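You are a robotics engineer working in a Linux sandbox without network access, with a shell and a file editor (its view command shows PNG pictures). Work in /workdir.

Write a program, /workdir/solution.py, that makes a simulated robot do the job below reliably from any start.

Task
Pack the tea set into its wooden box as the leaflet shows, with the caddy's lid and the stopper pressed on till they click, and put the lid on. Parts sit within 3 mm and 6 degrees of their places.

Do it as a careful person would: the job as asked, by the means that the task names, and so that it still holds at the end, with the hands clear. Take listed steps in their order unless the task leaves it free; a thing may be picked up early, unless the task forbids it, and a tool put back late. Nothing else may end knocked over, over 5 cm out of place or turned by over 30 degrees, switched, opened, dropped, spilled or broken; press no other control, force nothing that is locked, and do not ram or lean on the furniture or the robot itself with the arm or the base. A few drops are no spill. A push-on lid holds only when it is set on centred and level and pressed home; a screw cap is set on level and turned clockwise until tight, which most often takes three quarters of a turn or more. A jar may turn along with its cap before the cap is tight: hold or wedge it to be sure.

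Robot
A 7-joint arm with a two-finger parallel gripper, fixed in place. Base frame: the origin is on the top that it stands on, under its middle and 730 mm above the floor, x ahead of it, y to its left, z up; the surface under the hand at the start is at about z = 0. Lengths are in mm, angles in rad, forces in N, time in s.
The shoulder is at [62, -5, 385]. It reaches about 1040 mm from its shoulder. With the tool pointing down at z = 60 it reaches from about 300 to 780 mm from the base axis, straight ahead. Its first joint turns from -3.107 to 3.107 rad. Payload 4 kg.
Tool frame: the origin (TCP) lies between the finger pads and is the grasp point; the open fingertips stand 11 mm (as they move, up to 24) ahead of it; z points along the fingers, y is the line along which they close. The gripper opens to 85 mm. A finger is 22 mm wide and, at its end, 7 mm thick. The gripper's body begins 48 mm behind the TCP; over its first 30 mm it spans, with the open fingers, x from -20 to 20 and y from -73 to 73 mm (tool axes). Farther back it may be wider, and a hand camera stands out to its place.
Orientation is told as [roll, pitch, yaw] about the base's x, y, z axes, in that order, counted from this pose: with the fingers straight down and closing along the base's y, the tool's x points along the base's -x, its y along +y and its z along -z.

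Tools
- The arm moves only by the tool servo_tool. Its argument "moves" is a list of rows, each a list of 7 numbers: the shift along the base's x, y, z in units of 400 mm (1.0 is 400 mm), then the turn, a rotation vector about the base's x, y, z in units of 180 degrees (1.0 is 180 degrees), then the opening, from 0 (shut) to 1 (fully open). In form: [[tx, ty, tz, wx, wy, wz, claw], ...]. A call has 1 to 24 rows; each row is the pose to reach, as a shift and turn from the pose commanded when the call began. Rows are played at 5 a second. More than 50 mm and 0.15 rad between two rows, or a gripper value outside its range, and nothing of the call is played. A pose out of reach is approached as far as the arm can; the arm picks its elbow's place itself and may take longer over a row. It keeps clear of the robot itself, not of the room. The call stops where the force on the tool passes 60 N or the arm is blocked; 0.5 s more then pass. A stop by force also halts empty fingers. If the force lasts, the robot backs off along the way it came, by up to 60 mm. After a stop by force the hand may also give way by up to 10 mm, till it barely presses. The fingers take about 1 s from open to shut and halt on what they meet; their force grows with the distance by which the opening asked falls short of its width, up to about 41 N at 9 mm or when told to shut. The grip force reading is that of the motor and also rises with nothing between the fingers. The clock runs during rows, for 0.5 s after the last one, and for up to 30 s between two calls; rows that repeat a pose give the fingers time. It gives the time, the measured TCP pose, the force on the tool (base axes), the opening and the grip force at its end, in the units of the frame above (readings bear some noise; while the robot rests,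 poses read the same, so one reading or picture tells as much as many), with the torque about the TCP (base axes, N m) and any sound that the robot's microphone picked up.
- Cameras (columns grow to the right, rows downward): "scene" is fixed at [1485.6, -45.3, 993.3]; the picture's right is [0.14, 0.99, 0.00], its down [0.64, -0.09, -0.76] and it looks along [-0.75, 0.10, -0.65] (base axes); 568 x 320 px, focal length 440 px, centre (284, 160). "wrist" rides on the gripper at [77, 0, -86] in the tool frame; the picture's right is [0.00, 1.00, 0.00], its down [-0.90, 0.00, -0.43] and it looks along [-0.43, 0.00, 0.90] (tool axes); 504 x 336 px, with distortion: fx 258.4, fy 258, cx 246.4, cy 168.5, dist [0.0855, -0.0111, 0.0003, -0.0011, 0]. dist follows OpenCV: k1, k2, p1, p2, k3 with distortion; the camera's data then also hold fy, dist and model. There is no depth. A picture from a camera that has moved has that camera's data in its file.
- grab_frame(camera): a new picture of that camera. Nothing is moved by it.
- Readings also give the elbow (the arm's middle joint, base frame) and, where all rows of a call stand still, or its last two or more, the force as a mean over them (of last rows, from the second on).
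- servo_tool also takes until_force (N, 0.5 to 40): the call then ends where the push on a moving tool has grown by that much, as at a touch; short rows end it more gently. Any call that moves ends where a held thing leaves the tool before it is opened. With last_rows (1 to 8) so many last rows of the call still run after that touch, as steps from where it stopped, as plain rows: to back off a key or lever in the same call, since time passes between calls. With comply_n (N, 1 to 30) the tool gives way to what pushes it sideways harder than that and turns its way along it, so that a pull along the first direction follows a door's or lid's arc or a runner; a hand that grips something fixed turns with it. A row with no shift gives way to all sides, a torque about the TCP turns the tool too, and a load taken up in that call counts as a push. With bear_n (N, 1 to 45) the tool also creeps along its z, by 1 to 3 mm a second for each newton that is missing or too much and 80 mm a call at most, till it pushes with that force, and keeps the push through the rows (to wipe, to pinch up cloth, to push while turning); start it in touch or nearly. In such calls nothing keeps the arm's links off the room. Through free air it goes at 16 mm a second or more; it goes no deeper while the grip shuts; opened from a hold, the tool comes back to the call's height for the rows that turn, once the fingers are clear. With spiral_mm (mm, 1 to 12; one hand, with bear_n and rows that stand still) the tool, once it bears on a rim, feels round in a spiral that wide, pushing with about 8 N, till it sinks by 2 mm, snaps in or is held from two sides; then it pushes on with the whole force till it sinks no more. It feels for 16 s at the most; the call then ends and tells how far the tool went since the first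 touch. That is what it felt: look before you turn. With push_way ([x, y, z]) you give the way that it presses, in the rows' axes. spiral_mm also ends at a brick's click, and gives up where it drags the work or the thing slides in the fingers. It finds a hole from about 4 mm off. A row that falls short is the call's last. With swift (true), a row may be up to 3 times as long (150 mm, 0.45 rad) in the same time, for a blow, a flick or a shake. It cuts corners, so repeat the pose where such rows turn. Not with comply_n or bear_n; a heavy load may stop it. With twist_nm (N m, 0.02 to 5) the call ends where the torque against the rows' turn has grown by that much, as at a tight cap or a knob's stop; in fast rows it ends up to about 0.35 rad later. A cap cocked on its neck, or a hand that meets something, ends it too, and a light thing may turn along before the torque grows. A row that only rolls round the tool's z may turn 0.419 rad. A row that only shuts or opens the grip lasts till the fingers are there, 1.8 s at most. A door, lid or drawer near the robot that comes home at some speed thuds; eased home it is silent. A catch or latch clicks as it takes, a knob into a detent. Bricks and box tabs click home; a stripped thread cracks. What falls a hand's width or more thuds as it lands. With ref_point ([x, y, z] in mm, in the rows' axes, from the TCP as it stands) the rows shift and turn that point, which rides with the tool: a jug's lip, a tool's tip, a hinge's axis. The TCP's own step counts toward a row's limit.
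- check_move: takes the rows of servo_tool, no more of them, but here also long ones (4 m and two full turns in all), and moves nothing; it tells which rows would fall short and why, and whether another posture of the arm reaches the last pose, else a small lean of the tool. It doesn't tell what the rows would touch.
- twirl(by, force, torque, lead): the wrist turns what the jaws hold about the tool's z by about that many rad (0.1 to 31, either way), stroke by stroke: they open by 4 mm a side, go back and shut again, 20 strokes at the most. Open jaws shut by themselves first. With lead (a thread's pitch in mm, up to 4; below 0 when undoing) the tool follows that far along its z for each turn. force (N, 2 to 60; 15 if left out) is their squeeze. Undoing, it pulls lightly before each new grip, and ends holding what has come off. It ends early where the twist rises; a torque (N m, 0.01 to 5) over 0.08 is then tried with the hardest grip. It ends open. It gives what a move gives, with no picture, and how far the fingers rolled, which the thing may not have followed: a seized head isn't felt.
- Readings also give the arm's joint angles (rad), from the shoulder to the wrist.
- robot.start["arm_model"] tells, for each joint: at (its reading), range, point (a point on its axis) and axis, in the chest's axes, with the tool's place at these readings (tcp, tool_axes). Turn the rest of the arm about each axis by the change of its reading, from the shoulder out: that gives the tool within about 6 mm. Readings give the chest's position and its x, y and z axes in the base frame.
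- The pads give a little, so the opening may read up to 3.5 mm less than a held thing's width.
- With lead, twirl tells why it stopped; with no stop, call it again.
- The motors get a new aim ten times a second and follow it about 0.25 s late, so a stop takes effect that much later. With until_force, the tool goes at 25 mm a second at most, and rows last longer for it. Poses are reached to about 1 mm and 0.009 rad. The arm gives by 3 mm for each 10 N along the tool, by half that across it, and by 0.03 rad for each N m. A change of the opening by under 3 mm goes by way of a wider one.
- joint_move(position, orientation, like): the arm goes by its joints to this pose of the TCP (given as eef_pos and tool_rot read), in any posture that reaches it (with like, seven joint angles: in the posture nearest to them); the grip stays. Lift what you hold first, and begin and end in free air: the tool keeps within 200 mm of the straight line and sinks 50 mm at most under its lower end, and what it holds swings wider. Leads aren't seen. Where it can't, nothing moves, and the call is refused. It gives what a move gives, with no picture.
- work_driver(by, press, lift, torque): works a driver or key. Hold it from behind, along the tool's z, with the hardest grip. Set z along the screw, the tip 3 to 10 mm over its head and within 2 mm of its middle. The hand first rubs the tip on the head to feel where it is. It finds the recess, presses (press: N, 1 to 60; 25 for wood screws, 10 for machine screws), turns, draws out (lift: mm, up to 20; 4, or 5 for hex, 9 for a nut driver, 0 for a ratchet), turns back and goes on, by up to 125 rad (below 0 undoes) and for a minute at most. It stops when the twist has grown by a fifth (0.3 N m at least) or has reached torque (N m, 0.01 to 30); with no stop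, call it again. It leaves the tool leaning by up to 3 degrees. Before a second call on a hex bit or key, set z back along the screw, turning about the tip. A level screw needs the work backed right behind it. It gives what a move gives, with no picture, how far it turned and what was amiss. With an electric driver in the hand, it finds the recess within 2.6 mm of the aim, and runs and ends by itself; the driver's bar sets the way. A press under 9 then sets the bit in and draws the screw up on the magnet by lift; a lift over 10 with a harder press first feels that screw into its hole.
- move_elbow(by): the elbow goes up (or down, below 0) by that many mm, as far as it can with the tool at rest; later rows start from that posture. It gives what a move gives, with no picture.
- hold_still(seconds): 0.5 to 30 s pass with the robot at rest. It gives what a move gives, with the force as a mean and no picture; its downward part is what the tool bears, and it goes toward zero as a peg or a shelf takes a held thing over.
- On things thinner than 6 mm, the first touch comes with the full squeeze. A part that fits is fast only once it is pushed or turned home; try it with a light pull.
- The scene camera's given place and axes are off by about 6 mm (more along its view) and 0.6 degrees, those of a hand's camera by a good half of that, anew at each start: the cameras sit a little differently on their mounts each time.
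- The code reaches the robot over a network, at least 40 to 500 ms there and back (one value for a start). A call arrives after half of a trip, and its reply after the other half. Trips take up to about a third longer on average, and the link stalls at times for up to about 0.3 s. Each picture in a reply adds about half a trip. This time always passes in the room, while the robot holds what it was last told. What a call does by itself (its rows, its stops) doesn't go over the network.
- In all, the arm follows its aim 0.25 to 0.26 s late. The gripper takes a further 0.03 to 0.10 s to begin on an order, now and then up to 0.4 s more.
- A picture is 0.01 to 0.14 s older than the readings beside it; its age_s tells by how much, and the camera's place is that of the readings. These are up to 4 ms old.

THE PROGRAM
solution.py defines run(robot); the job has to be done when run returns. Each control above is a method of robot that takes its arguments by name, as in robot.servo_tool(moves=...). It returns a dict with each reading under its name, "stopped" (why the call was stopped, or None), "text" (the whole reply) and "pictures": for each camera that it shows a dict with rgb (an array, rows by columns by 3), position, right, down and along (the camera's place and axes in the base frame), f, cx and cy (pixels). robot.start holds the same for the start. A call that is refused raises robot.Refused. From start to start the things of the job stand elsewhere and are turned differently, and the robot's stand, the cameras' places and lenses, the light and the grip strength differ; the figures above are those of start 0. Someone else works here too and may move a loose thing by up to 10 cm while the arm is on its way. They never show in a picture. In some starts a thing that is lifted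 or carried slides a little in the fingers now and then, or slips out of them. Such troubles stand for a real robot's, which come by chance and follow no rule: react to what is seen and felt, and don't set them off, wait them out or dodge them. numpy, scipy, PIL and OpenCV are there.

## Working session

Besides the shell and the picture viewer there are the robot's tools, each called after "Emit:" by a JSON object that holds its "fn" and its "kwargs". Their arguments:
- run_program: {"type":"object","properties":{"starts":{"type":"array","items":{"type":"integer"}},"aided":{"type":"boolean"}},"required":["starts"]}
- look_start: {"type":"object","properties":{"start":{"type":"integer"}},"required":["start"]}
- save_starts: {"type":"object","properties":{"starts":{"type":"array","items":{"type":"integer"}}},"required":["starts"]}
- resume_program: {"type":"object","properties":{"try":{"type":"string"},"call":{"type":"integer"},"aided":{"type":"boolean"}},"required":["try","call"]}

Start 0 reads:
time_s: 0.0
eef_pos: [545.6, -49.0, 341.7]
tool_rot: [0.0, 0.0, 0.0]
contact_force: [0.2, 0.3, -0.2]
moment: [0.03, 0.0, -0.02]
gripper_width: 85.1
finger_force: 0.1
joint angles: [0.389, 0.559, 0.813, 1.466, -0.412, 1.295, -2.681]
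elbow: [271.5, 77.7, 738.6]
chest position: [0.3, -0.1, 384.8]
chest axes: [[1.0, 0.0002, 0.0], [-0.0002, 1.0, 0.0], [0.0, 0.0, 1.0]]
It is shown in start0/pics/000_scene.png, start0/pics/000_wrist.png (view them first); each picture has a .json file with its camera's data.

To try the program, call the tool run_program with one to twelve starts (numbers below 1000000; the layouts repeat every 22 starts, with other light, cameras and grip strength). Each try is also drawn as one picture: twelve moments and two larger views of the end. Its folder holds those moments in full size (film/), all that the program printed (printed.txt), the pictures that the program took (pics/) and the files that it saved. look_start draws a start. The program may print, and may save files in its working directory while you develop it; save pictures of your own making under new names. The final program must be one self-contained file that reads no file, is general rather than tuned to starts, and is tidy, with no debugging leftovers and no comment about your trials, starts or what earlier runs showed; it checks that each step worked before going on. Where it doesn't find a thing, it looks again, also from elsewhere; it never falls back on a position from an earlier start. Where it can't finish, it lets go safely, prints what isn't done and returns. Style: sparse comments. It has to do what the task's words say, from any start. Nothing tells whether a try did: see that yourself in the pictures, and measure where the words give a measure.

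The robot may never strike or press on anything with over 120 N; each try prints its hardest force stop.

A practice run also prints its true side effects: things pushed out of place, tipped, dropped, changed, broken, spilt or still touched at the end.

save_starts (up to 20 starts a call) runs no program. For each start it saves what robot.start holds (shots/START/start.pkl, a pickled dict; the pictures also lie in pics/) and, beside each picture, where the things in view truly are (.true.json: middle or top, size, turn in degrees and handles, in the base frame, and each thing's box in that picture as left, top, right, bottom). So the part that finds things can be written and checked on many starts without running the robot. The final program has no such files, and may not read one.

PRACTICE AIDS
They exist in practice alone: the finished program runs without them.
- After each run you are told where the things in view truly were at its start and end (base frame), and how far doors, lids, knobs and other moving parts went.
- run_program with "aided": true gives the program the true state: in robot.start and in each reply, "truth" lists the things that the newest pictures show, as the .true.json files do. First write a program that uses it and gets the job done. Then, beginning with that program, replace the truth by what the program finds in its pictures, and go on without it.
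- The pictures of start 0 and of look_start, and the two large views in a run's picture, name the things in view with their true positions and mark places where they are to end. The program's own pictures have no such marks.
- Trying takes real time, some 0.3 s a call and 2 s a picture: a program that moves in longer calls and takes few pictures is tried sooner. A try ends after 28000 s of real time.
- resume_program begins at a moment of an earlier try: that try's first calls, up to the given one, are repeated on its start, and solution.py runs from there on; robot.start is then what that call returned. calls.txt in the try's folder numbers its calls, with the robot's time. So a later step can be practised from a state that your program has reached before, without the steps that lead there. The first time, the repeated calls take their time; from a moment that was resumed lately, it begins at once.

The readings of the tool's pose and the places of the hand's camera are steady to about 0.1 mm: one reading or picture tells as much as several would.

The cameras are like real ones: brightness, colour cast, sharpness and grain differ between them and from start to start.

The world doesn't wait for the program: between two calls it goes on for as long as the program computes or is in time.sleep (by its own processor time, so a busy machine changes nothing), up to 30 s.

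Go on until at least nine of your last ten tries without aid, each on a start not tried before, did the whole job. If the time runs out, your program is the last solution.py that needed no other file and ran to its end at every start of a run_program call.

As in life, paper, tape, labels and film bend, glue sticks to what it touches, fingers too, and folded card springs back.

```bash
cd /workdir; ls -laR . | head -50; cat start0/pics/*.json; nproc; free -g; python3 -V
```

```text
.:
total 16
drwxr-xr-x  4 agent agent 4096 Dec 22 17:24 .
drwxr-xr-x 22 root  root  4096 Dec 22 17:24 ..
drwxr-xr-x  2 agent agent 4096 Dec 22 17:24 pics
drwxr-xr-x  3 agent agent 4096 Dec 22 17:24 start0

./pics:
total 8
drwxr-xr-x 2 agent agent 4096 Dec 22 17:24 .
drwxr-xr-x 4 agent agent 4096 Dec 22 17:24 ..

./start0:
total 12
drwxr-xr-x 3 agent agent 4096 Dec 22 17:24 .
drwxr-xr-x 4 agent agent 4096 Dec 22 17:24 ..
drwxr-xr-x 2 agent agent 4096 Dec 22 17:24 pics

./start0/pics:
total 588
drwxr-xr-x 2 agent agent   4096 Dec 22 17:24 .
drwxr-xr-x 3 agent agent   4096 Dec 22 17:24 ..
-rw-r--r-- 1 agent agent    193 Jan  1  1970 000_scene.json
-rw-r--r-- 1 agent agent 323019 Jan  1  1970 000_scene.png
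-rw-r--r-- 1 agent agent    268 Jan  1  1970 000_wrist.json
-rw-r--r-- 1 agent agent 259745 Jan  1  1970 000_wrist.png
{"position": [1485.6, -45.3, 993.3], "right": [0.1374, 0.9905, 0.0], "down": [0.6419, -0.089, -0.7616], "along": [-0.7544, 0.1046, -0.648], "f": 439.6, "cx": 284.0, "cy": 160.0, "age_s": 0.019}{"position": [468.3, -49.3, 428.1], "right": [-0.0011, 1.0, 0.0024], "down": [0.9027, 0.0, 0.4302], "along": [0.4302, 0.0027, -0.9027], "f": 258.4, "cx": 246.4, "cy": 168.5, "fy": 258.0, "dist": [0.0855, -0.0111, 0.0003, -0.0011, 0], "model": "radial", "age_s": 0.043}2
               total        used        free      shared  buff/cache   available
Mem:               3           0           3           0           0           3
Swap:              0           0           0
Python 3.13.15
```

View /workdir/start0/pics/000_scene.png

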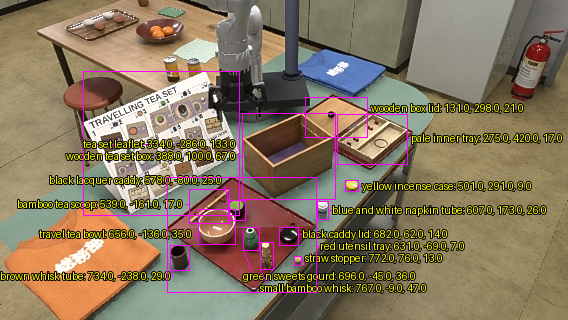

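View /workdir/start0/pics/000_wrist.png

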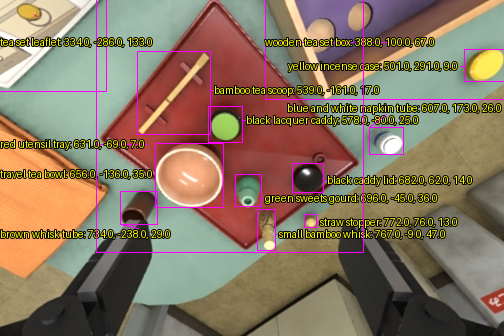

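Emit:
{"fn": "save_starts", "kwargs": {"starts": [0,1,2,3,4,5,6,7,8,9,10,11]}}

```text
shots/0: start.pkl, pics/000_scene.true.json, pics/000_wrist.true.json
shots/1: start.pkl, pics/000_scene.true.json, pics/000_wrist.true.json
shots/2: start.pkl, pics/000_scene.true.json, pics/000_wrist.true.json
shots/3: start.pkl, pics/000_scene.true.json, pics/000_wrist.true.json
shots/4: start.pkl, pics/000_scene.true.json, pics/000_wrist.true.json
shots/5: start.pkl, pics/000_scene.true.json, pics/000_wrist.true.json
shots/6: start.pkl, pics/000_scene.true.json, pics/000_wrist.true.json
shots/7: start.pkl, pics/000_scene.true.json, pics/000_wrist.true.json
shots/8: start.pkl, pics/000_scene.true.json, pics/000_wrist.true.json
shots/9: start.pkl, pics/000_scene.true.json, pics/000_wrist.true.json
shots/10: start.pkl, pics/000_scene.true.json, pics/000_wrist.true.json
shots/11: start.pkl, pics/000_scene.true.json, pics/000_wrist.true.json
```

Emit:
{"fn": "look_start", "kwargs": {"start": 1}}

```text
time_s: 0.0
eef_pos: [461.6, 241.9, 353.4]
tool_rot: [0.0, 0.0, 0.0]
contact_force: [0.2, -0.4, -0.5]
moment: [0.05, 0.0, 0.01]
gripper_width: 85.3
finger_force: 0.0
joint angles: [0.222, 0.473, -0.492, 1.477, 0.229, 1.25, 2.402]
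elbow: [246.0, 34.3, 760.8]
chest position: [0.1, 0.0, 384.8]
chest axes: [[1.0, 0.0002, 0.0], [-0.0002, 1.0, 0.0], [0.0, 0.0, 1.0]]
pictures: runs/002_start1/pics/000_scene.png, runs/002_start1/pics/000_wrist.png
```

```bash
cd /workdir; ls -R shots/0 runs; cat shots/0/pics/000_scene.true.json; echo; cat shots/0/pics/000_wrist.true.json; python3 -c "
import pickle
d=pickle.load(open('shots/0/start.pkl','rb'))
for k,v in d.items():
    if k=='pictures':
        for c,p in v.items():
            print(c,{a:(b.shape if hasattr(b,'shape') else b) for a,b in p.items()})
    else: print(k,repr(v))
"
```

```text
runs:
002_start1

runs/002_start1:
pics

runs/002_start1/pics:
000_scene.json
000_scene.png
000_wrist.json
000_wrist.png

shots/0:
pics
start.pkl

shots/0/pics:
000_scene.json
000_scene.png
000_scene.true.json
000_wrist.json
000_wrist.png
000_wrist.true.json
{"time_s": 0.0, "things": [{"name": "wooden tea set box", "centre": [388.0, 100.0, 67.0], "size": [240.0, 170.0, 134.0], "yaw": -60.0, "tilt": 0, "foot_top_z": [0.0, 134.0], "box": [242, 113, 335, 199]}, {"name": "black lacquer caddy", "centre": [578.0, -80.0, 25.0], "size": [52.0, 52.0, 42.0], "yaw": 135.0, "tilt": 0, "foot_top_z": [4.0, 46.0], "box": [228, 200, 245, 220]}, {"name": "blue and white napkin tube", "centre": [607.0, 173.0, 26.0], "size": [30.0, 30.0, 52.0], "yaw": -136.0, "tilt": 0, "foot_top_z": [0.0, 52.0], "box": [317, 201, 328, 219]}, {"name": "pale inner tray", "centre": [275.0, 420.0, 17.0], "size": [222.0, 152.0, 25.0], "yaw": 130.0, "tilt": 0, "foot_top_z": [4.0, 29.0], "box": [337, 114, 407, 164]}, {"name": "green sweets gourd", "centre": [696.0, -45.0, 36.0], "size": [45.0, 45.0, 63.0], "yaw": -116.0, "tilt": 0, "foot_top_z": [4.0, 67.0], "box": [243, 227, 259, 250]}, {"name": "brown whisk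 tube", "centre": [734.0, -238.0, 29.0], "size": [42.0, 42.0, 58.0], "yaw": -55.0, "tilt": 0, "foot_top_z": [0.0, 58.0], "box": [170, 245, 189, 270]}, {"name": "travel tea bowl", "centre": [656.0, -136.0, 35.0], "size": [102.0, 99.0, 62.0], "yaw": 135.0, "tilt": 0, "foot_top_z": [4.0, 66.0], "box": [198, 209, 235, 244]}, {"name": "small bamboo whisk", "centre": [767.0, -9.0, 47.0], "size": [33.0, 33.0, 85.0], "yaw": -46.0, "tilt": 0, "foot_top_z": [4.0, 89.0], "box": [260, 242, 273, 269]}, {"name": "bamboo tea scoop", "centre": [539.0, -161.0, 17.0], "size": [163.0, 10.0, 9.0], "yaw": 135.0, "tilt": 0, "foot_top_z": [12.0, 21.0], "box": [189, 189, 229, 223]}, {"name": "wooden box lid", "centre": [131.0, 298.0, 21.0], "size": [240.0, 170.0, 33.0], "yaw": 130.0, "tilt": 0, "foot_top_z": [4.0, 37.0], "box": [305, 97, 367, 137]}, {"name": "yellow incense case", "centre": [501.0, 291.0, 9.0], "size": [40.0, 40.0, 17.0], "yaw": -38.0, "tilt": 0, "foot_top_z": [0.0, 17.0], "box": [345, 180, 358, 191]}, {"name": "black caddy lid", "centre": [682.0, 62.0, 14.0], "size": [53.0, 53.0, 20.0], "yaw": 75.0, "tilt": 0, "foot_top_z": [4.0, 25.0], "box": [279, 227, 298, 245]}, {"name": "straw stopper", "centre": [772.0, 76.0, 13.0], "size": [19.0, 19.0, 25.0], "yaw": 152.0, "tilt": 0, "foot_top_z": [0.0, 25.0], "box": [294, 256, 301, 265]}, {"name": "red utensil tray", "centre": [631.0, -69.0, 7.0], "size": [280.0, 340.0, 14.0], "yaw": 135.0, "tilt": 0, "foot_top_z": [0.0, 14.0], "box": [167, 177, 316, 292]}, {"name": "tea set leaflet", "centre": [334.0, -286.0, 133.0], "size": [420.0, 193.0, 265.0], "yaw": 126.0, "tilt": 0, "foot_top_z": [0.0, 265.0], "box": [83, 71, 239, 215]}]}
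{"time_s": 0.0, "things": [{"name": "wooden tea set box", "centre": [388.0, 100.0, 67.0], "size": [240.0, 170.0, 134.0], "yaw": -60.0, "tilt": 0, "foot_top_z": [0.0, 134.0], "box": [265, -11, 519, 99]}, {"name": "black lacquer caddy", "centre": [578.0, -80.0, 25.0], "size": [52.0, 52.0, 42.0], "yaw": 135.0, "tilt": 0, "foot_top_z": [4.0, 46.0], "box": [208, 106, 242, 142]}, {"name": "blue and white napkin tube", "centre": [607.0, 173.0, 26.0], "size": [30.0, 30.0, 52.0], "yaw": -136.0, "tilt": 0, "foot_top_z": [0.0, 52.0], "box": [369, 127, 403, 154]}, {"name": "pale inner tray", "centre": [275.0, 420.0, 17.0], "size": [222.0, 152.0, 25.0], "yaw": 130.0, "tilt": 0, "foot_top_z": [4.0, 29.0]}, {"name": "green sweets gourd", "centre": [696.0, -45.0, 36.0], "size": [45.0, 45.0, 63.0], "yaw": -116.0, "tilt": 0, "foot_top_z": [4.0, 67.0], "box": [235, 174, 261, 206]}, {"name": "brown whisk tube", "centre": [734.0, -238.0, 29.0], "size": [42.0, 42.0, 58.0], "yaw": -55.0, "tilt": 0, "foot_top_z": [0.0, 58.0], "box": [120, 191, 157, 224]}, {"name": "travel tea bowl", "centre": [656.0, -136.0, 35.0], "size": [102.0, 99.0, 62.0], "yaw": 135.0, "tilt": 0, "foot_top_z": [4.0, 66.0], "box": [155, 143, 223, 207]}, {"name": "small bamboo whisk", "centre": [767.0, -9.0, 47.0], "size": [33.0, 33.0, 85.0], "yaw": -46.0, "tilt": 0, "foot_top_z": [4.0, 89.0], "box": [257, 209, 275, 250]}, {"name": "bamboo tea scoop", "centre": [539.0, -161.0, 17.0], "size": [163.0, 10.0, 9.0], "yaw": 135.0, "tilt": 0, "foot_top_z": [12.0, 21.0], "box": [137, 51, 210, 134]}, {"name": "wooden box lid", "centre": [131.0, 298.0, 21.0], "size": [240.0, 170.0, 33.0], "yaw": 130.0, "tilt": 0, "foot_top_z": [4.0, 37.0]}, {"name": "yellow incense case", "centre": [501.0, 291.0, 9.0], "size": [40.0, 40.0, 17.0], "yaw":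 -38.0, "tilt": 0, "foot_top_z": [0.0, 17.0], "box": [464, 49, 504, 81]}, {"name": "black caddy lid", "centre": [682.0, 62.0, 14.0], "size": [53.0, 53.0, 20.0], "yaw": 75.0, "tilt": 0, "foot_top_z": [4.0, 25.0], "box": [292, 163, 323, 192]}, {"name": "straw stopper", "centre": [772.0, 76.0, 13.0], "size": [19.0, 19.0, 25.0], "yaw": 152.0, "tilt": 0, "foot_top_z": [0.0, 25.0], "box": [304, 214, 316, 227]}, {"name": "red utensil tray", "centre": [631.0, -69.0, 7.0], "size": [280.0, 340.0, 14.0], "yaw": 135.0, "tilt": 0, "foot_top_z": [0.0, 14.0], "box": [96, -5, 363, 252]}, {"name": "tea set leaflet", "centre": [334.0, -286.0, 133.0], "size": [420.0, 193.0, 265.0], "yaw": 126.0, "tilt": 0, "foot_top_z": [0.0, 265.0], "box": [-28, -11, 106, 91]}]}stopped None
text 'time_s: 0.0\neef_pos: [545.6, -49.0, 341.7]\ntool_rot: [0.0, 0.0, 0.0]\ncontact_force: [0.2, 0.3, -0.2]\nmoment: [0.03, 0.0, -0.02]\ngripper_width: 85.1\nfinger_force: 0.1\njoint angles: [0.389, 0.559, 0.813, 1.466, -0.412, 1.295, -2.681]\nelbow: [271.5, 77.7, 738.6]\nchest position: [0.3, -0.1, 384.8]\nchest axes: [[1.0, 0.0002, 0.0], [-0.0002, 1.0, 0.0], [0.0, 0.0, 1.0]]'
time_s 0.0
eef_pos [545.6, -49.0, 341.7]
tool_rot [0.0, 0.0, 0.0]
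contact_force [0.2, 0.3, -0.2]
moment [0.03, 0.0, -0.02]
gripper_width 85.1
finger_force 0.1
joint angles [0.389, 0.559, 0.813, 1.466, -0.412, 1.295, -2.681]
elbow [271.5, 77.7, 738.6]
chest position [0.3, -0.1, 384.8]
chest axes [[1.0, 0.0002, 0.0], [-0.0002, 1.0, 0.0], [0.0, 0.0, 1.0]]
scene {'position': (3,), 'right': (3,), 'down': (3,), 'along': (3,), 'f': 439.6, 'cx': 284.0, 'cy': 160.0, 'age_s': 0.019, 'rgb': (320, 568, 3)}
wrist {'position': (3,), 'right': (3,), 'down': (3,), 'along': (3,), 'f': 258.4, 'cx': 246.4, 'cy': 168.5, 'fy': 258.0, 'dist': (5,), 'model': 'radial', 'age_s': 0.043, 'rgb': (336, 504, 3)}
arm_model {'at': [0.38991, 0.55798, 0.81402, 1.46573, -0.41172, 1.29469, -2.681], 'range': [[-3.05433, 3.05433], [-2.19911, 2.19911], [-3.05433, 3.05433], [0.03491, 2.53073], [-3.05433, 3.05433], [-2.04204, 2.04204], [-3.05433, 3.05433]], 'point': [[60.0, 0.0, -128.3], [62.0, -5.0, 0.0], [167.5, 31.5, 178.5], [272.5, 79.4, 354.5], [454.1, -4.2, 295.3], [545.5, -49.4, 266.4], [545.6, -49.2, 98.9]], 'axis': [[0.0, 0.0, 1.0], [-0.3801, 0.925, 0.0], [-0.4898, -0.2012, -0.8483], [0.3096, 0.8695, -0.385], [-0.8619, 0.4276, 0.2726], [0.4444, 0.8958, 0.0001], [0.0, -0.0001, 1.0]], 'slides': [False, False, False, False, False, False, False], 'tcp': [545.6, -49.2, -43.1], 'tool_axes': [[-1.0, -0.0001, 0.0], [-0.0001, 1.0, 0.0001], [0.0, 0.0001, -1.0]]}
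```

View /workdir/runs/002_start1/pics/000_scene.png

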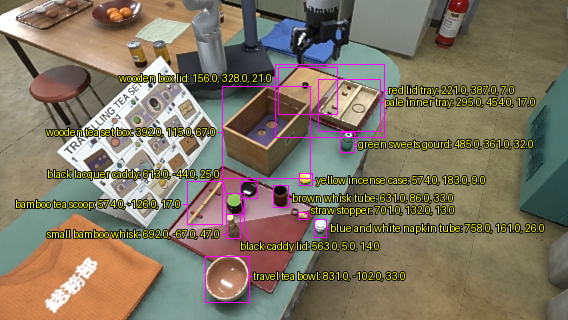

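View /workdir/runs/002_start1/pics/000_wrist.png

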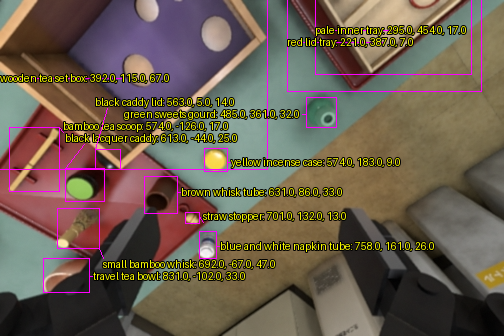

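Emit:
{"fn": "save_starts", "kwargs": {"starts": [12,13,14,15,16,17,18,19,20,21,22,23,24,25,44,45]}}

```text
shots/12: start.pkl, pics/000_scene.true.json, pics/000_wrist.true.json
shots/13: start.pkl, pics/000_scene.true.json, pics/000_wrist.true.json
shots/14: start.pkl, pics/000_scene.true.json, pics/000_wrist.true.json
shots/15: start.pkl, pics/000_scene.true.json, pics/000_wrist.true.json
shots/16: start.pkl, pics/000_scene.true.json, pics/000_wrist.true.json
shots/17: start.pkl, pics/000_scene.true.json, pics/000_wrist.true.json
shots/18: start.pkl, pics/000_scene.true.json, pics/000_wrist.true.json
shots/19: start.pkl, pics/000_scene.true.json, pics/000_wrist.true.json
shots/20: start.pkl, pics/000_scene.true.json, pics/000_wrist.true.json
shots/21: start.pkl, pics/000_scene.true.json, pics/000_wrist.true.json
shots/22: start.pkl, pics/000_scene.true.json, pics/000_wrist.true.json
shots/23: start.pkl, pics/000_scene.true.json, pics/000_wrist.true.json
shots/24: start.pkl, pics/000_scene.true.json, pics/000_wrist.true.json
shots/25: start.pkl, pics/000_scene.true.json, pics/000_wrist.true.json
shots/44: start.pkl, pics/000_scene.true.json, pics/000_wrist.true.json
shots/45: start.pkl, pics/000_scene.true.json, pics/000_wrist.true.json
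```

```bash
cd /workdir; mkdir -p tmp; cat > tmp/mont.py <<'E'
import pickle,sys,cv2,numpy as np
def load(s): return pickle.load(open(f'shots/{s}/start.pkl','rb'))
ims=[load(s)['pictures']['scene']['rgb'] for s in range(12)]
M=np.vstack([np.hstack(ims[i:i+3]) for i in range(0,12,3)])
cv2.imwrite('tmp/m.png',M[...,::-1])
im=load(0)['pictures']['scene']['rgb']
cv2.imwrite('tmp/a.png',cv2.resize(im[50:300,60:430],None,fx=4,fy=4,interpolation=cv2.INTER_CUBIC)[...,::-1])
E
python3 tmp/mont.py
```

```text
(no output)
```

View /workdir/tmp/m.png

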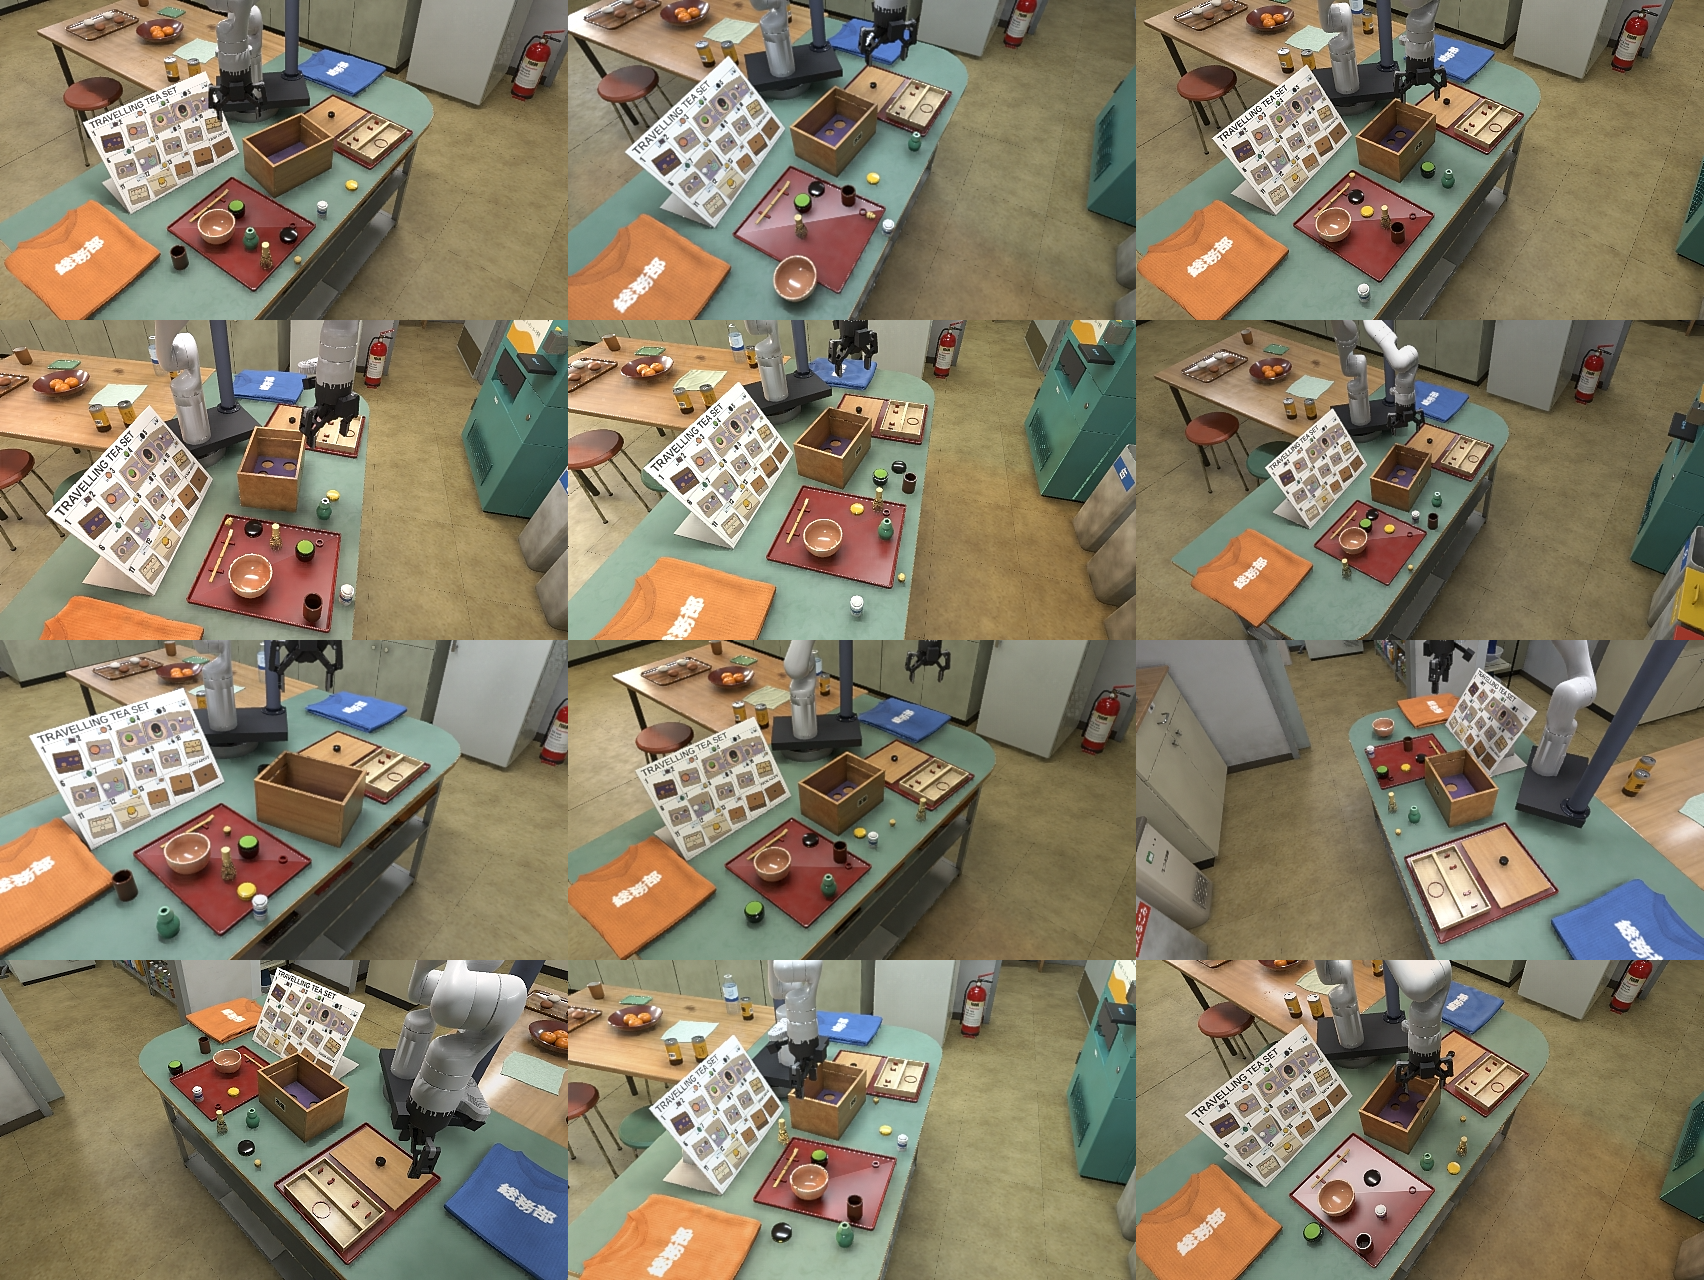

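View /workdir/tmp/a.png

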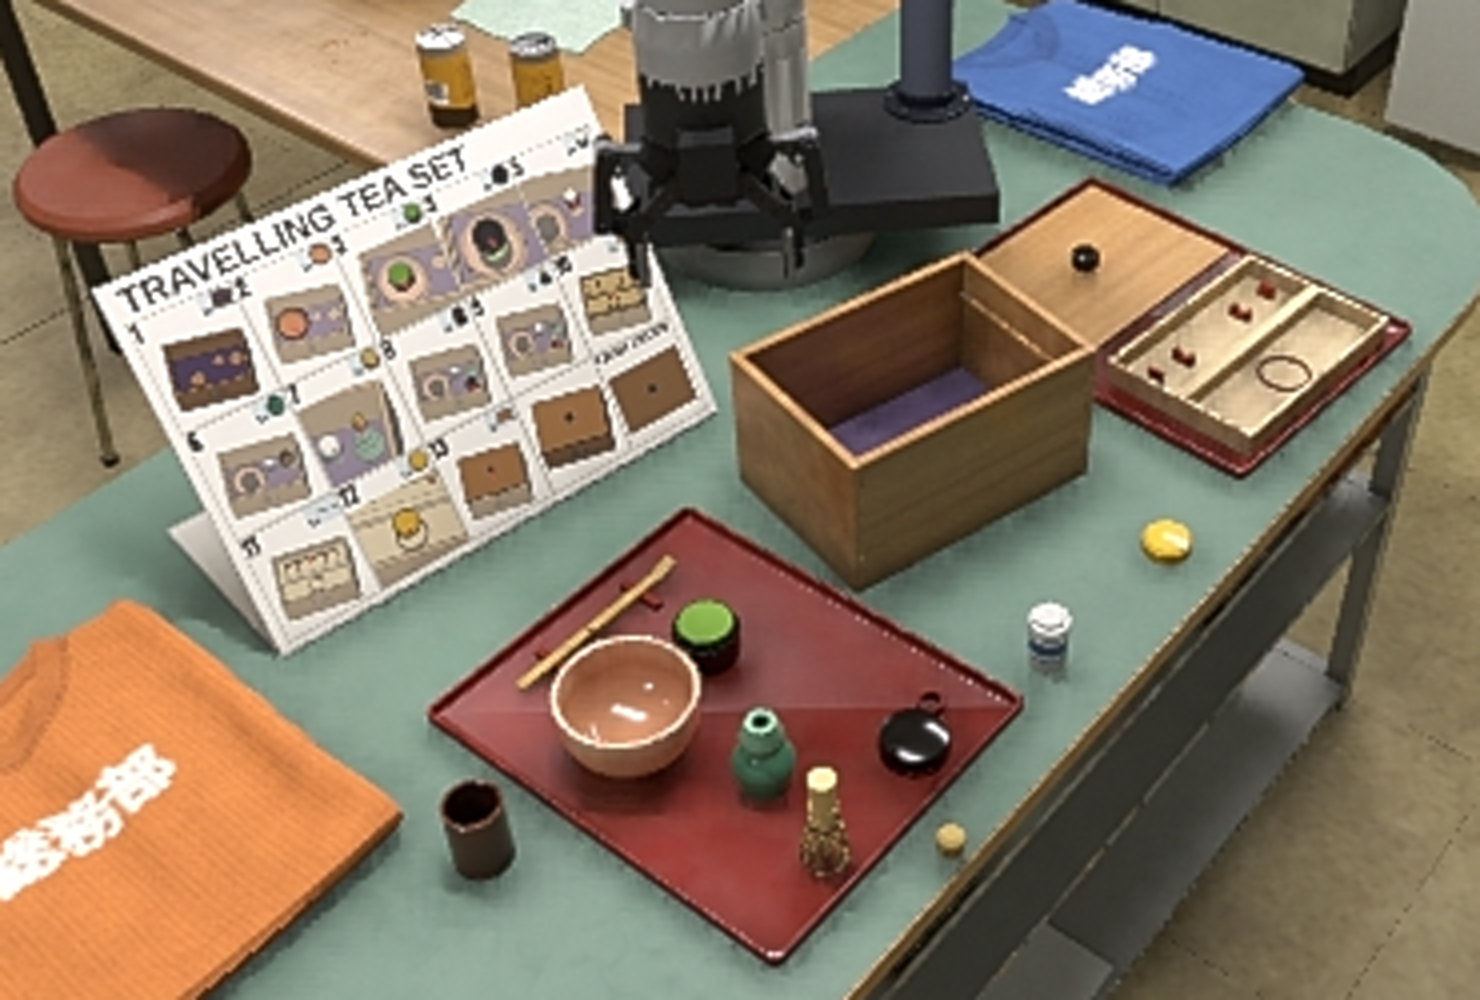

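```bash
cd /workdir; cat > tmp/tr.py <<'E'
import json,pickle,collections,numpy as np
D=collections.defaultdict(dict)
S=list(range(26))+[44,45]
for s in S:
    for c in('scene','wrist'):
        for t in json.load(open(f'shots/{s}/pics/000_{c}.true.json'))['things']:
            D[t['name']][s]=t
for n,d in D.items():
    print(n,len(d), {tuple(t['size']) for t in d.values()}, {k for t in d.values() for k in t})
    print('  ',' '.join(f"{s}:({t['centre'][0]:.0f},{t['centre'][1]:.0f},{t['foot_top_z'][0]:.0f}|{t['yaw']:.0f})" for s,t in d.items()))
for s in S:
    d=pickle.load(open(f'shots/{s}/start.pkl','rb'))
    p=d['pictures']
    print(s,d['eef_pos'],d['tool_rot'],d['joint angles'],p['scene']['position'],p['scene']['f'],p['wrist']['f'],p['wrist']['rgb'].shape,np.round(p['wrist']['position']-np.array(d['eef_pos']),1))
E
python3 tmp/tr.py
```

```text
wooden tea set box 28 {(240.0, 170.0, 134.0)} {'yaw', 'tilt', 'foot_top_z', 'box', 'name', 'centre', 'size'}
   0:(388,100,0|-60) 1:(392,115,0|130) 2:(350,149,0|138) 3:(298,160,0|139) 4:(421,68,0|125) 5:(452,109,0|142) 6:(435,264,0|-119) 7:(401,119,0|134) 8:(332,181,0|133) 9:(403,106,0|132) 10:(247,-143,0|84) 11:(373,154,0|144) 12:(328,203,0|-128) 13:(403,51,0|136) 14:(402,217,0|-136) 15:(433,79,0|135) 16:(333,115,0|136) 17:(420,63,0|130) 18:(328,172,0|137) 19:(393,67,0|59) 20:(352,143,0|136) 21:(425,72,0|130) 22:(388,100,0|-60) 23:(392,115,0|130) 24:(350,149,0|138) 25:(298,160,0|139) 44:(388,100,0|-60) 45:(392,115,0|130)
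black lacquer caddy 28 {(52.0, 52.0, 42.0)} {'yaw', 'tilt', 'foot_top_z', 'box', 'name', 'centre', 'size'}
   0:(578,-80,4|135) 1:(613,-44,4|135) 2:(475,232,0|-83) 3:(589,78,4|21) 4:(592,140,0|130) 5:(648,-80,4|135) 6:(583,104,4|-178) 7:(833,-145,0|-114) 8:(648,185,4|-7) 9:(870,-64,0|124) 10:(303,-397,4|23) 11:(737,-134,0|93) 12:(582,272,0|-179) 13:(648,188,0|39) 14:(277,69,0|-129) 15:(637,225,0|-174) 16:(495,-37,4|168) 17:(648,-80,4|135) 18:(510,42,4|-14) 19:(578,-80,4|135) 20:(576,70,4|28) 21:(586,253,0|-129) 22:(578,-80,4|135) 23:(613,-44,4|135) 24:(475,232,0|-83) 25:(589,78,4|21) 44:(578,-80,4|135) 45:(613,-44,4|135)
blue and white napkin tube 28 {(30.0, 30.0, 52.0)} {'yaw', 'tilt', 'foot_top_z', 'box', 'name', 'centre', 'size'}
   0:(607,173,0|-136) 1:(758,161,0|-131) 2:(880,-22,0|62) 3:(740,91,0|75) 4:(919,-149,0|-59) 5:(648,120,0|-137) 6:(761,136,0|112) 7:(596,197,0|71) 8:(762,84,4|173) 9:(752,81,4|103) 10:(520,-249,0|-14) 11:(708,53,4|104) 12:(495,328,0|41) 13:(568,68,0|80) 14:(782,-85,0|36) 15:(616,-256,0|166) 16:(402,-103,0|119) 17:(774,123,0|-2) 18:(679,129,4|30) 19:(633,-230,4|141) 20:(616,125,4|-120) 21:(738,22,4|-85) 22:(607,173,0|-136) 23:(758,161,0|-131) 24:(880,-22,0|62) 25:(740,91,0|75) 44:(607,173,0|-136) 45:(758,161,0|-131)
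pale inner tray 28 {(222.0, 152.0, 25.0)} {'yaw', 'tilt', 'foot_top_z', 'box', 'name', 'centre', 'size'}
   0:(275,420,4|130) 1:(295,454,4|132) 2:(266,505,4|132) 3:(188,515,4|131) 4:(349,422,4|134) 5:(330,438,4|137) 6:(238,514,4|135) 7:(296,463,4|131) 8:(241,535,4|135) 9:(311,456,4|132) 10:(432,145,4|90) 11:(258,492,4|128) 12:(208,547,4|135) 13:(334,434,4|132) 14:(276,492,4|133) 15:(337,419,4|137) 16:(222,474,4|136) 17:(322,453,4|138) 18:(223,541,4|136) 19:(267,418,4|133) 20:(277,482,4|131) 21:(342,414,4|127) 22:(275,420,4|130) 23:(295,454,4|132) 24:(266,505,4|132) 25:(188,515,4|131) 44:(275,420,4|130) 45:(295,454,4|132)
green sweets gourd 28 {(45.0, 45.0, 63.0)} {'yaw', 'tilt', 'foot_top_z', 'box', 'name', 'centre', 'size'}
   0:(696,-45,4|-116) 1:(485,361,0|39) 2:(530,289,0|38) 3:(498,209,0|-41) 4:(777,32,4|-147) 5:(580,227,0|-52) 6:(792,-45,0|-143) 7:(769,52,4|5) 8:(437,339,0|-130) 9:(554,183,0|-99) 10:(455,-632,0|-98) 11:(566,207,0|-35) 12:(423,381,0|167) 13:(543,176,0|55) 14:(459,401,0|24) 15:(570,138,0|-147) 16:(686,61,4|138) 17:(676,140,0|35) 18:(453,255,0|-134) 19:(596,187,0|-76) 20:(573,-35,4|159) 21:(506,290,0|106) 22:(696,-45,4|-116) 23:(485,361,0|39) 24:(530,289,0|38) 25:(498,209,0|-41) 44:(696,-45,4|-116) 45:(485,361,0|39)
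brown whisk tube 28 {(42.0, 42.0, 58.0)} {'yaw', 'tilt', 'foot_top_z', 'box', 'name', 'centre', 'size'}
   0:(734,-238,0|-55) 1:(631,86,4|110) 2:(714,93,4|44) 3:(726,2,4|-161) 4:(667,201,0|115) 5:(690,179,0|12) 6:(695,-156,0|75) 7:(646,92,4|-156) 8:(632,-25,4|3) 9:(794,-212,0|110) 10:(456,-548,4|165) 11:(788,4,4|17) 12:(716,114,4|78) 13:(916,-11,0|-76) 14:(715,109,4|76) 15:(876,-40,4|13) 16:(741,-128,0|-110) 17:(808,-264,0|119) 18:(727,-119,0|74) 19:(831,-176,0|93) 20:(766,133,0|43) 21:(848,-155,0|40) 22:(734,-238,0|-55) 23:(631,86,4|110) 24:(714,93,4|44) 25:(726,2,4|-161) 44:(734,-238,0|-55) 45:(631,86,4|110)
travel tea bowl 28 {(102.0, 99.0, 62.0)} {'yaw', 'tilt', 'foot_top_z', 'box', 'name', 'centre', 'size'}
   0:(656,-136,4|135) 1:(831,-102,-3|-141) 2:(663,-87,4|171) 3:(592,-82,4|136) 4:(726,-136,4|135) 5:(726,-136,4|135) 6:(620,-30,4|135) 7:(691,-101,4|135) 8:(791,-91,0|-17) 9:(677,-88,4|46) 10:(317,-510,4|90) 11:(656,-66,4|135) 12:(780,-62,0|133) 13:(711,-125,4|-26) 14:(661,-78,4|137) 15:(822,-218,0|154) 16:(620,-101,4|135) 17:(907,-115,0|-49) 18:(620,-30,4|135) 19:(656,-136,4|135) 20:(723,-71,4|-64) 21:(726,-136,4|135) 22:(656,-136,4|135) 23:(831,-102,-3|-141) 24:(663,-87,4|171) 25:(592,-82,4|136) 44:(656,-136,4|135) 45:(831,-102,-3|-141)
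small bamboo whisk 28 {(33.0, 33.0, 85.0)} {'yaw', 'tilt', 'foot_top_z', 'box', 'name', 'centre', 'size'}
   0:(767,-9,4|-46) 1:(692,-67,4|65) 2:(658,64,4|-18) 3:(522,30,4|108) 4:(686,68,4|130) 5:(834,-181,0|-155) 6:(655,62,4|135) 7:(486,373,0|94) 8:(529,329,0|-17) 9:(646,219,0|157) 10:(155,-324,0|-135) 11:(535,325,0|160) 12:(434,102,0|59) 13:(687,-247,4|52) 14:(716,-7,4|166) 15:(626,-113,4|137) 16:(500,148,0|132) 17:(590,166,0|-129) 18:(487,321,0|31) 19:(807,-61,4|-57) 20:(775,10,4|-41) 21:(634,192,0|178) 22:(767,-9,4|-46) 23:(692,-67,4|65) 24:(658,64,4|-18) 25:(522,30,4|108) 44:(767,-9,4|-46) 45:(692,-67,4|65)
bamboo tea scoop 28 {(163.0, 10.0, 9.0)} {'yaw', 'tilt', 'foot_top_z', 'box', 'name', 'centre', 'size'}
   0:(539,-161,12|135) 1:(574,-126,12|135) 2:(539,-91,12|135) 3:(476,-108,12|136) 4:(610,-162,12|135) 5:(610,-162,12|135) 6:(504,-55,12|135) 7:(575,-126,12|135) 8:(504,-55,12|135) 9:(575,-126,12|135) 10:(217,-446,12|90) 11:(539,-91,12|135) 12:(504,-55,12|135) 13:(610,-161,12|135) 14:(545,-107,12|137) 15:(610,-162,12|135) 16:(504,-126,12|135) 17:(610,-161,12|135) 18:(504,-55,12|135) 19:(539,-161,12|135) 20:(540,-97,12|134) 21:(610,-161,12|135) 22:(539,-161,12|135) 23:(574,-126,12|135) 24:(539,-91,12|135) 25:(476,-108,12|136) 44:(539,-161,12|135) 45:(574,-126,12|135)
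wooden box lid 28 {(240.0, 170.0, 33.0)} {'yaw', 'tilt', 'foot_top_z', 'box', 'name', 'centre', 'size'}
   0:(131,298,4|130) 1:(156,328,4|132) 2:(125,380,4|132) 3:(47,390,4|131) 4:(215,290,4|134) 5:(203,300,4|137) 6:(105,381,4|135) 7:(155,339,4|131) 8:(109,402,4|135) 9:(172,331,4|132) 10:(244,145,4|90) 11:(110,375,4|128) 12:(75,413,4|135) 13:(195,307,4|132) 14:(137,365,4|133) 15:(210,281,4|137) 16:(92,338,4|136) 17:(197,314,4|138) 18:(93,406,4|136) 19:(130,290,4|133) 20:(135,358,4|131) 21:(191,302,4|127) 22:(131,298,4|130) 23:(156,328,4|132) 24:(125,380,4|132) 25:(47,390,4|131) 44:(131,298,4|130) 45:(156,328,4|132)
yellow incense case 28 {(40.0, 40.0, 17.0)} {'yaw', 'tilt', 'foot_top_z', 'box', 'name', 'centre', 'size'}
   0:(501,291,0|-38) 1:(574,183,0|124) 2:(604,13,4|-48) 3:(452,280,0|-106) 4:(661,9,4|-175) 5:(673,8,4|135) 6:(706,105,4|-75) 7:(543,163,0|158) 8:(582,105,4|75) 9:(638,44,4|135) 10:(452,-184,0|-162) 11:(591,288,0|-92) 12:(593,101,4|-110) 13:(444,271,0|-8) 14:(612,43,4|163) 15:(530,204,0|-13) 16:(468,311,0|179) 17:(769,-2,4|-21) 18:(548,249,0|135) 19:(643,11,4|-168) 20:(527,173,0|141) 21:(561,170,0|-40) 22:(501,291,0|-38) 23:(574,183,0|124) 24:(604,13,4|-48) 25:(452,280,0|-106) 44:(501,291,0|-38) 45:(574,183,0|124)
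black caddy lid 28 {(53.0, 53.0, 20.0)} {'yaw', 'tilt', 'foot_top_z', 'box', 'name', 'centre', 'size'}
   0:(682,62,4|75) 1:(563,5,4|135) 2:(537,-16,4|-53) 3:(441,4,4|-63) 4:(570,235,0|79) 5:(583,-45,4|149) 6:(200,139,0|168) 7:(564,5,4|135) 8:(547,21,4|111) 9:(561,288,0|55) 10:(297,-658,0|38) 11:(589,33,4|-106) 12:(493,76,4|135) 13:(588,-48,4|57) 14:(509,14,4|104) 15:(574,-48,4|60) 16:(542,62,4|-111) 17:(599,-30,4|135) 18:(384,370,0|8) 19:(485,252,0|37) 20:(499,248,0|-157) 21:(599,-30,4|135) 22:(682,62,4|75) 23:(563,5,4|135) 24:(537,-16,4|-53) 25:(441,4,4|-63) 44:(682,62,4|75) 45:(563,5,4|135)
straw stopper 28 {(19.0, 19.0, 25.0)} {'yaw', 'tilt', 'foot_top_z', 'box', 'name', 'centre', 'size'}
   0:(772,76,0|152) 1:(701,132,0|141) 2:(450,-21,4|-171) 3:(383,-43,2|41) 4:(911,-13,0|43) 5:(871,45,0|-98) 6:(511,45,4|77) 7:(510,273,0|-45) 8:(460,422,0|155) 9:(519,349,0|46) 10:(382,-37,0|-39) 11:(414,356,0|-15) 12:(521,-16,4|-66) 13:(865,-208,0|71) 14:(609,229,0|-121) 15:(648,130,0|171) 16:(502,213,0|-55) 17:(701,-52,4|111) 18:(713,185,0|-55) 19:(472,-76,4|-15) 20:(634,246,0|-175) 21:(863,-52,4|161) 22:(772,76,0|152) 23:(701,132,0|141) 24:(450,-21,4|-171) 25:(383,-43,2|41) 44:(772,76,0|152) 45:(701,132,0|141)
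red utensil tray 13 {(280.0, 340.0, 14.0)} {'yaw', 'tilt', 'foot_top_z', 'box', 'name', 'centre', 'size'}
   0:(631,-69,0|135) 2:(631,2,0|135) 3:(566,-15,0|136) 5:(701,-69,0|135) 6:(595,37,0|135) 8:(595,37,0|135) 10:(347,-445,0|90) 11:(631,2,0|135) 12:(595,37,0|135) 13:(701,-69,0|135) 14:(634,-12,0|137) 17:(701,-69,0|135) 24:(631,2,0|135)
tea set leaflet 10 {(420.0, 193.0, 265.0)} {'yaw', 'tilt', 'foot_top_z', 'box', 'name', 'centre', 'size'}
   0:(334,-286,0|126) 5:(370,-223,0|139) 8:(331,-201,0|135) 10:(-9,-377,0|90) 13:(418,-298,0|140) 14:(320,-200,0|136) 15:(443,-305,0|130) 17:(379,-242,0|130) 24:(335,-212,0|142) 45:(380,-245,0|143)
red lid tray 13 {(280.0, 380.0, 14.0)} {'yaw', 'tilt', 'foot_top_z', 'box', 'name', 'centre', 'size'}
   1:(221,387,0|132) 4:(277,352,0|134) 5:(262,365,0|137) 7:(221,397,0|131) 9:(237,389,0|132) 16:(153,401,0|136) 18:(154,469,0|136) 20:(202,416,0|131) 21:(261,355,0|127) 22:(198,355,0|130) 23:(221,387,0|132) 25:(113,449,0|131) 44:(198,355,0|130)
0 [545.6, -49.0, 341.7] [0.0, 0.0, 0.0] [0.389, 0.559, 0.813, 1.466, -0.412, 1.295, -2.681] [1485.6  -45.3  993.3] 439.6 258.4 (336, 504, 3) [-77.3  -0.3  86.4]
1 [461.6, 241.9, 353.4] [0.0, 0.0, 0.0] [0.222, 0.473, -0.492, 1.477, 0.229, 1.25, 2.402] [1164.5  -67.1  851.9] 338.8 258.4 (336, 504, 3) [-76.7  -0.5  86.4]
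2 [485.2, 202.4, 339.1] [0.0, -0.002, 0.002] [0.047, 0.517, -0.623, 1.497, 0.312, 1.225, 2.428] [1431.1   15.2 1064.4] 422.6 258.4 (336, 504, 3) [-76.5   0.   86.2]
3 [513.3, 178.6, 304.4] [0.0, 0.0, 0.0] [-0.056, 0.616, -0.712, 1.499, 0.421, 1.183, 2.416] [ 995.8 -248.8  753.2] 333.7 258.4 (336, 504, 3) [-77.4  -0.3  86.7]
4 [439.6, 126.4, 336.0] [0.0, 0.0, 0.0] [-0.288, 0.414, -0.846, 1.731, 0.335, 1.15, 2.485] [1190.  -324.4  755.5] 316.7 258.4 (336, 504, 3) [-77.   -0.3  86.5]
5 [426.4, 134.9, 283.9] [0.0, 0.0, 0.0] [-0.23, 0.461, -0.808, 1.857, 0.394, 0.99, 2.395] [1768.1 -168.1 1347.8] 439.6 258.4 (336, 504, 3) [-76.4   0.   86.5]
6 [487.7, 239.9, 384.7] [0.0, 0.0, 0.0] [0.22, 0.497, -0.478, 1.328, 0.227, 1.368, 2.447] [1285.5  182.   676.5] 389.4 258.4 (336, 504, 3) [-77.1   0.5  86.6]
7 [188.9, 419.4, 363.0] [0.0, 0.0, 0.0] [1.206, 0.351, -0.089, 1.571, 0.033, 1.222, 1.841] [1569.7   39.7  970. ] 439.6 258.4 (336, 504, 3) [-76.2   0.2  86.7]
8 [452.0, 85.8, 386.8] [0.0, -0.002, 0.0] [-0.627, 0.595, -1.382, 1.613, 0.592, 1.429, 2.33] [146.4 939.6 800.9] 288.1 258.4 (336, 504, 3) [-76.5  -0.1  86.1]
9 [196.3, 506.9, 280.7] [0.0, 0.0, 0.0] [1.189, 0.627, -0.201, 1.407, 0.131, 1.121, 1.733] [421.9 933.4 794.2] 337.7 258.4 (336, 504, 3) [-77.4  -0.8  86.5]
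10 [278.7, -398.4, 282.5] [0.0, 0.0, 0.0] [-1.045, 0.466, 0.037, 1.672, -0.019, 1.004, -2.053] [  665.7 -1294.1   915.2] 439.6 258.4 (336, 504, 3) [-76.4  -0.1  86.2]
11 [476.0, 206.4, 282.4] [0.0, 0.0, 0.0] [0.07, 0.565, -0.602, 1.621, 0.354, 1.065, 2.368] [1053.3  108.6  947.6] 332.7 258.4 (336, 504, 3) [-77.6   0.   86.6]
12 [521.5, 152.5, 335.5] [0.0, 0.0, 0.0] [-0.155, 0.607, -0.805, 1.445, 0.443, 1.278, 2.454] [1303.7   90.6  670.3] 374.5 258.4 (336, 504, 3) [-77.4   0.   86.4]
13 [516.4, -170.2, 375.0] [0.0, -0.002, 0.0] [0.136, 0.527, 0.824, 1.398, -0.386, 1.381, -2.449] [413.2 896.1 787.1] 324.6 258.4 (336, 504, 3) [-76.5  -0.7  86.6]
14 [524.3, -21.7, 308.0] [0.0, 0.0, 0.0] [-0.73, 0.819, -1.285, 1.566, 0.798, 1.367, 2.503] [1047.2   24.1  913.8] 317.2 258.4 (336, 504, 3) [-76.6  -0.5  86.2]
15 [460.0, 7.2, 384.6] [0.0, -0.002, -0.002] [2.218, -0.731, 1.511, 1.676, 0.731, 1.531, 2.379] [1241.5 -116.5  862.3] 340.3 258.4 (336, 504, 3) [-77.5   0.3  86.5]
16 [322.6, 437.4, 314.1] [-0.001, 0.0, 0.0] [0.942, 0.557, -0.141, 1.41, 0.08, 1.18, 2.049] [1194.    98.3  767. ] 368.7 258.4 (336, 504, 3) [-76.4   0.3  86.6]
17 [515.8, -171.7, 347.4] [0.0, 0.0, 0.0] [0.087, 0.529, 0.731, 1.457, -0.358, 1.292, -2.466] [1565.6 -296.1  982.8] 439.6 258.4 (336, 504, 3) [-76.5  -0.1  86.6]
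18 [265.3, 474.2, 315.4] [0.0, 0.0, 0.0] [1.208, 0.562, 0.082, 1.388, -0.047, 1.194, 2.019] [496.  980.8 831.3] 346.6 258.4 (336, 504, 3) [-76.3   0.5  86.7]
19 [392.4, 157.6, 385.2] [0.0, 0.0, 0.0] [-0.215, 0.258, -0.82, 1.719, 0.197, 1.25, 2.491] [1027.4 -157.3  951.1] 309.1 258.4 (336, 504, 3) [-77.4  -0.7  86.6]
20 [255.8, 410.8, 308.2] [0.0, 0.0, 0.0] [1.056, 0.44, -0.096, 1.623, 0.047, 1.08, 1.976] [ 986.  -144.1  900.1] 317.3 258.4 (336, 504, 3) [-76.5   0.6  86.5]
21 [457.3, 293.7, 376.1] [0.0, 0.0, 0.0] [0.478, 0.482, -0.253, 1.34, 0.12, 1.333, 2.409] [1226.4 -104.   774.1] 328.9 258.4 (336, 504, 3) [-77.3  -0.2  86.1]
22 [211.6, 424.0, 345.9] [0.0, 0.0, 0.0] [1.171, 0.391, -0.077, 1.567, 0.031, 1.183, 1.888] [1099.1 -349.7  724.7] 312.5 258.4 (336, 504, 3) [-76.5   0.7  86.3]
23 [341.7, 422.7, 291.5] [0.0, 0.0, 0.0] [0.876, 0.576, -0.171, 1.457, 0.103, 1.117, 2.077] [1270.    15.9  753.6] 346.6 258.4 (336, 504, 3) [-76.7  -0.4  86.4]
24 [540.3, -56.7, 318.7] [0.0, 0.0, 0.0] [0.428, 0.6, 0.906, 1.529, -0.487, 1.251, -2.594] [1261.    18.8  701.6] 317.5 258.4 (336, 504, 3) [-76.3  -0.6  86.5]
25 [257.0, 381.1, 385.8] [0.0, 0.0, -0.002] [1.038, 0.311, -0.07, 1.552, 0.023, 1.278, 2.028] [1090.6  114.   838.5] 353.6 258.4 (336, 504, 3) [-76.2   0.3  86.3]
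44 [317.6, 332.4, 350.9] [0.0, 0.0, 0.0] [0.843, 0.321, -0.089, 1.656, 0.03, 1.166, 2.203] [ 587.5  925.6 1231.7] 436.9 258.4 (336, 504, 3) [-76.4   0.3  86.3]
45 [495.0, -224.4, 384.9] [0.0, 0.0, 0.0] [-0.101, 0.485, 0.62, 1.361, -0.279, 1.381, -2.424] [1328.1   -7.8  653.4] 359.5 258.4 (336, 504, 3) [-76.7   0.4  86.2]
```

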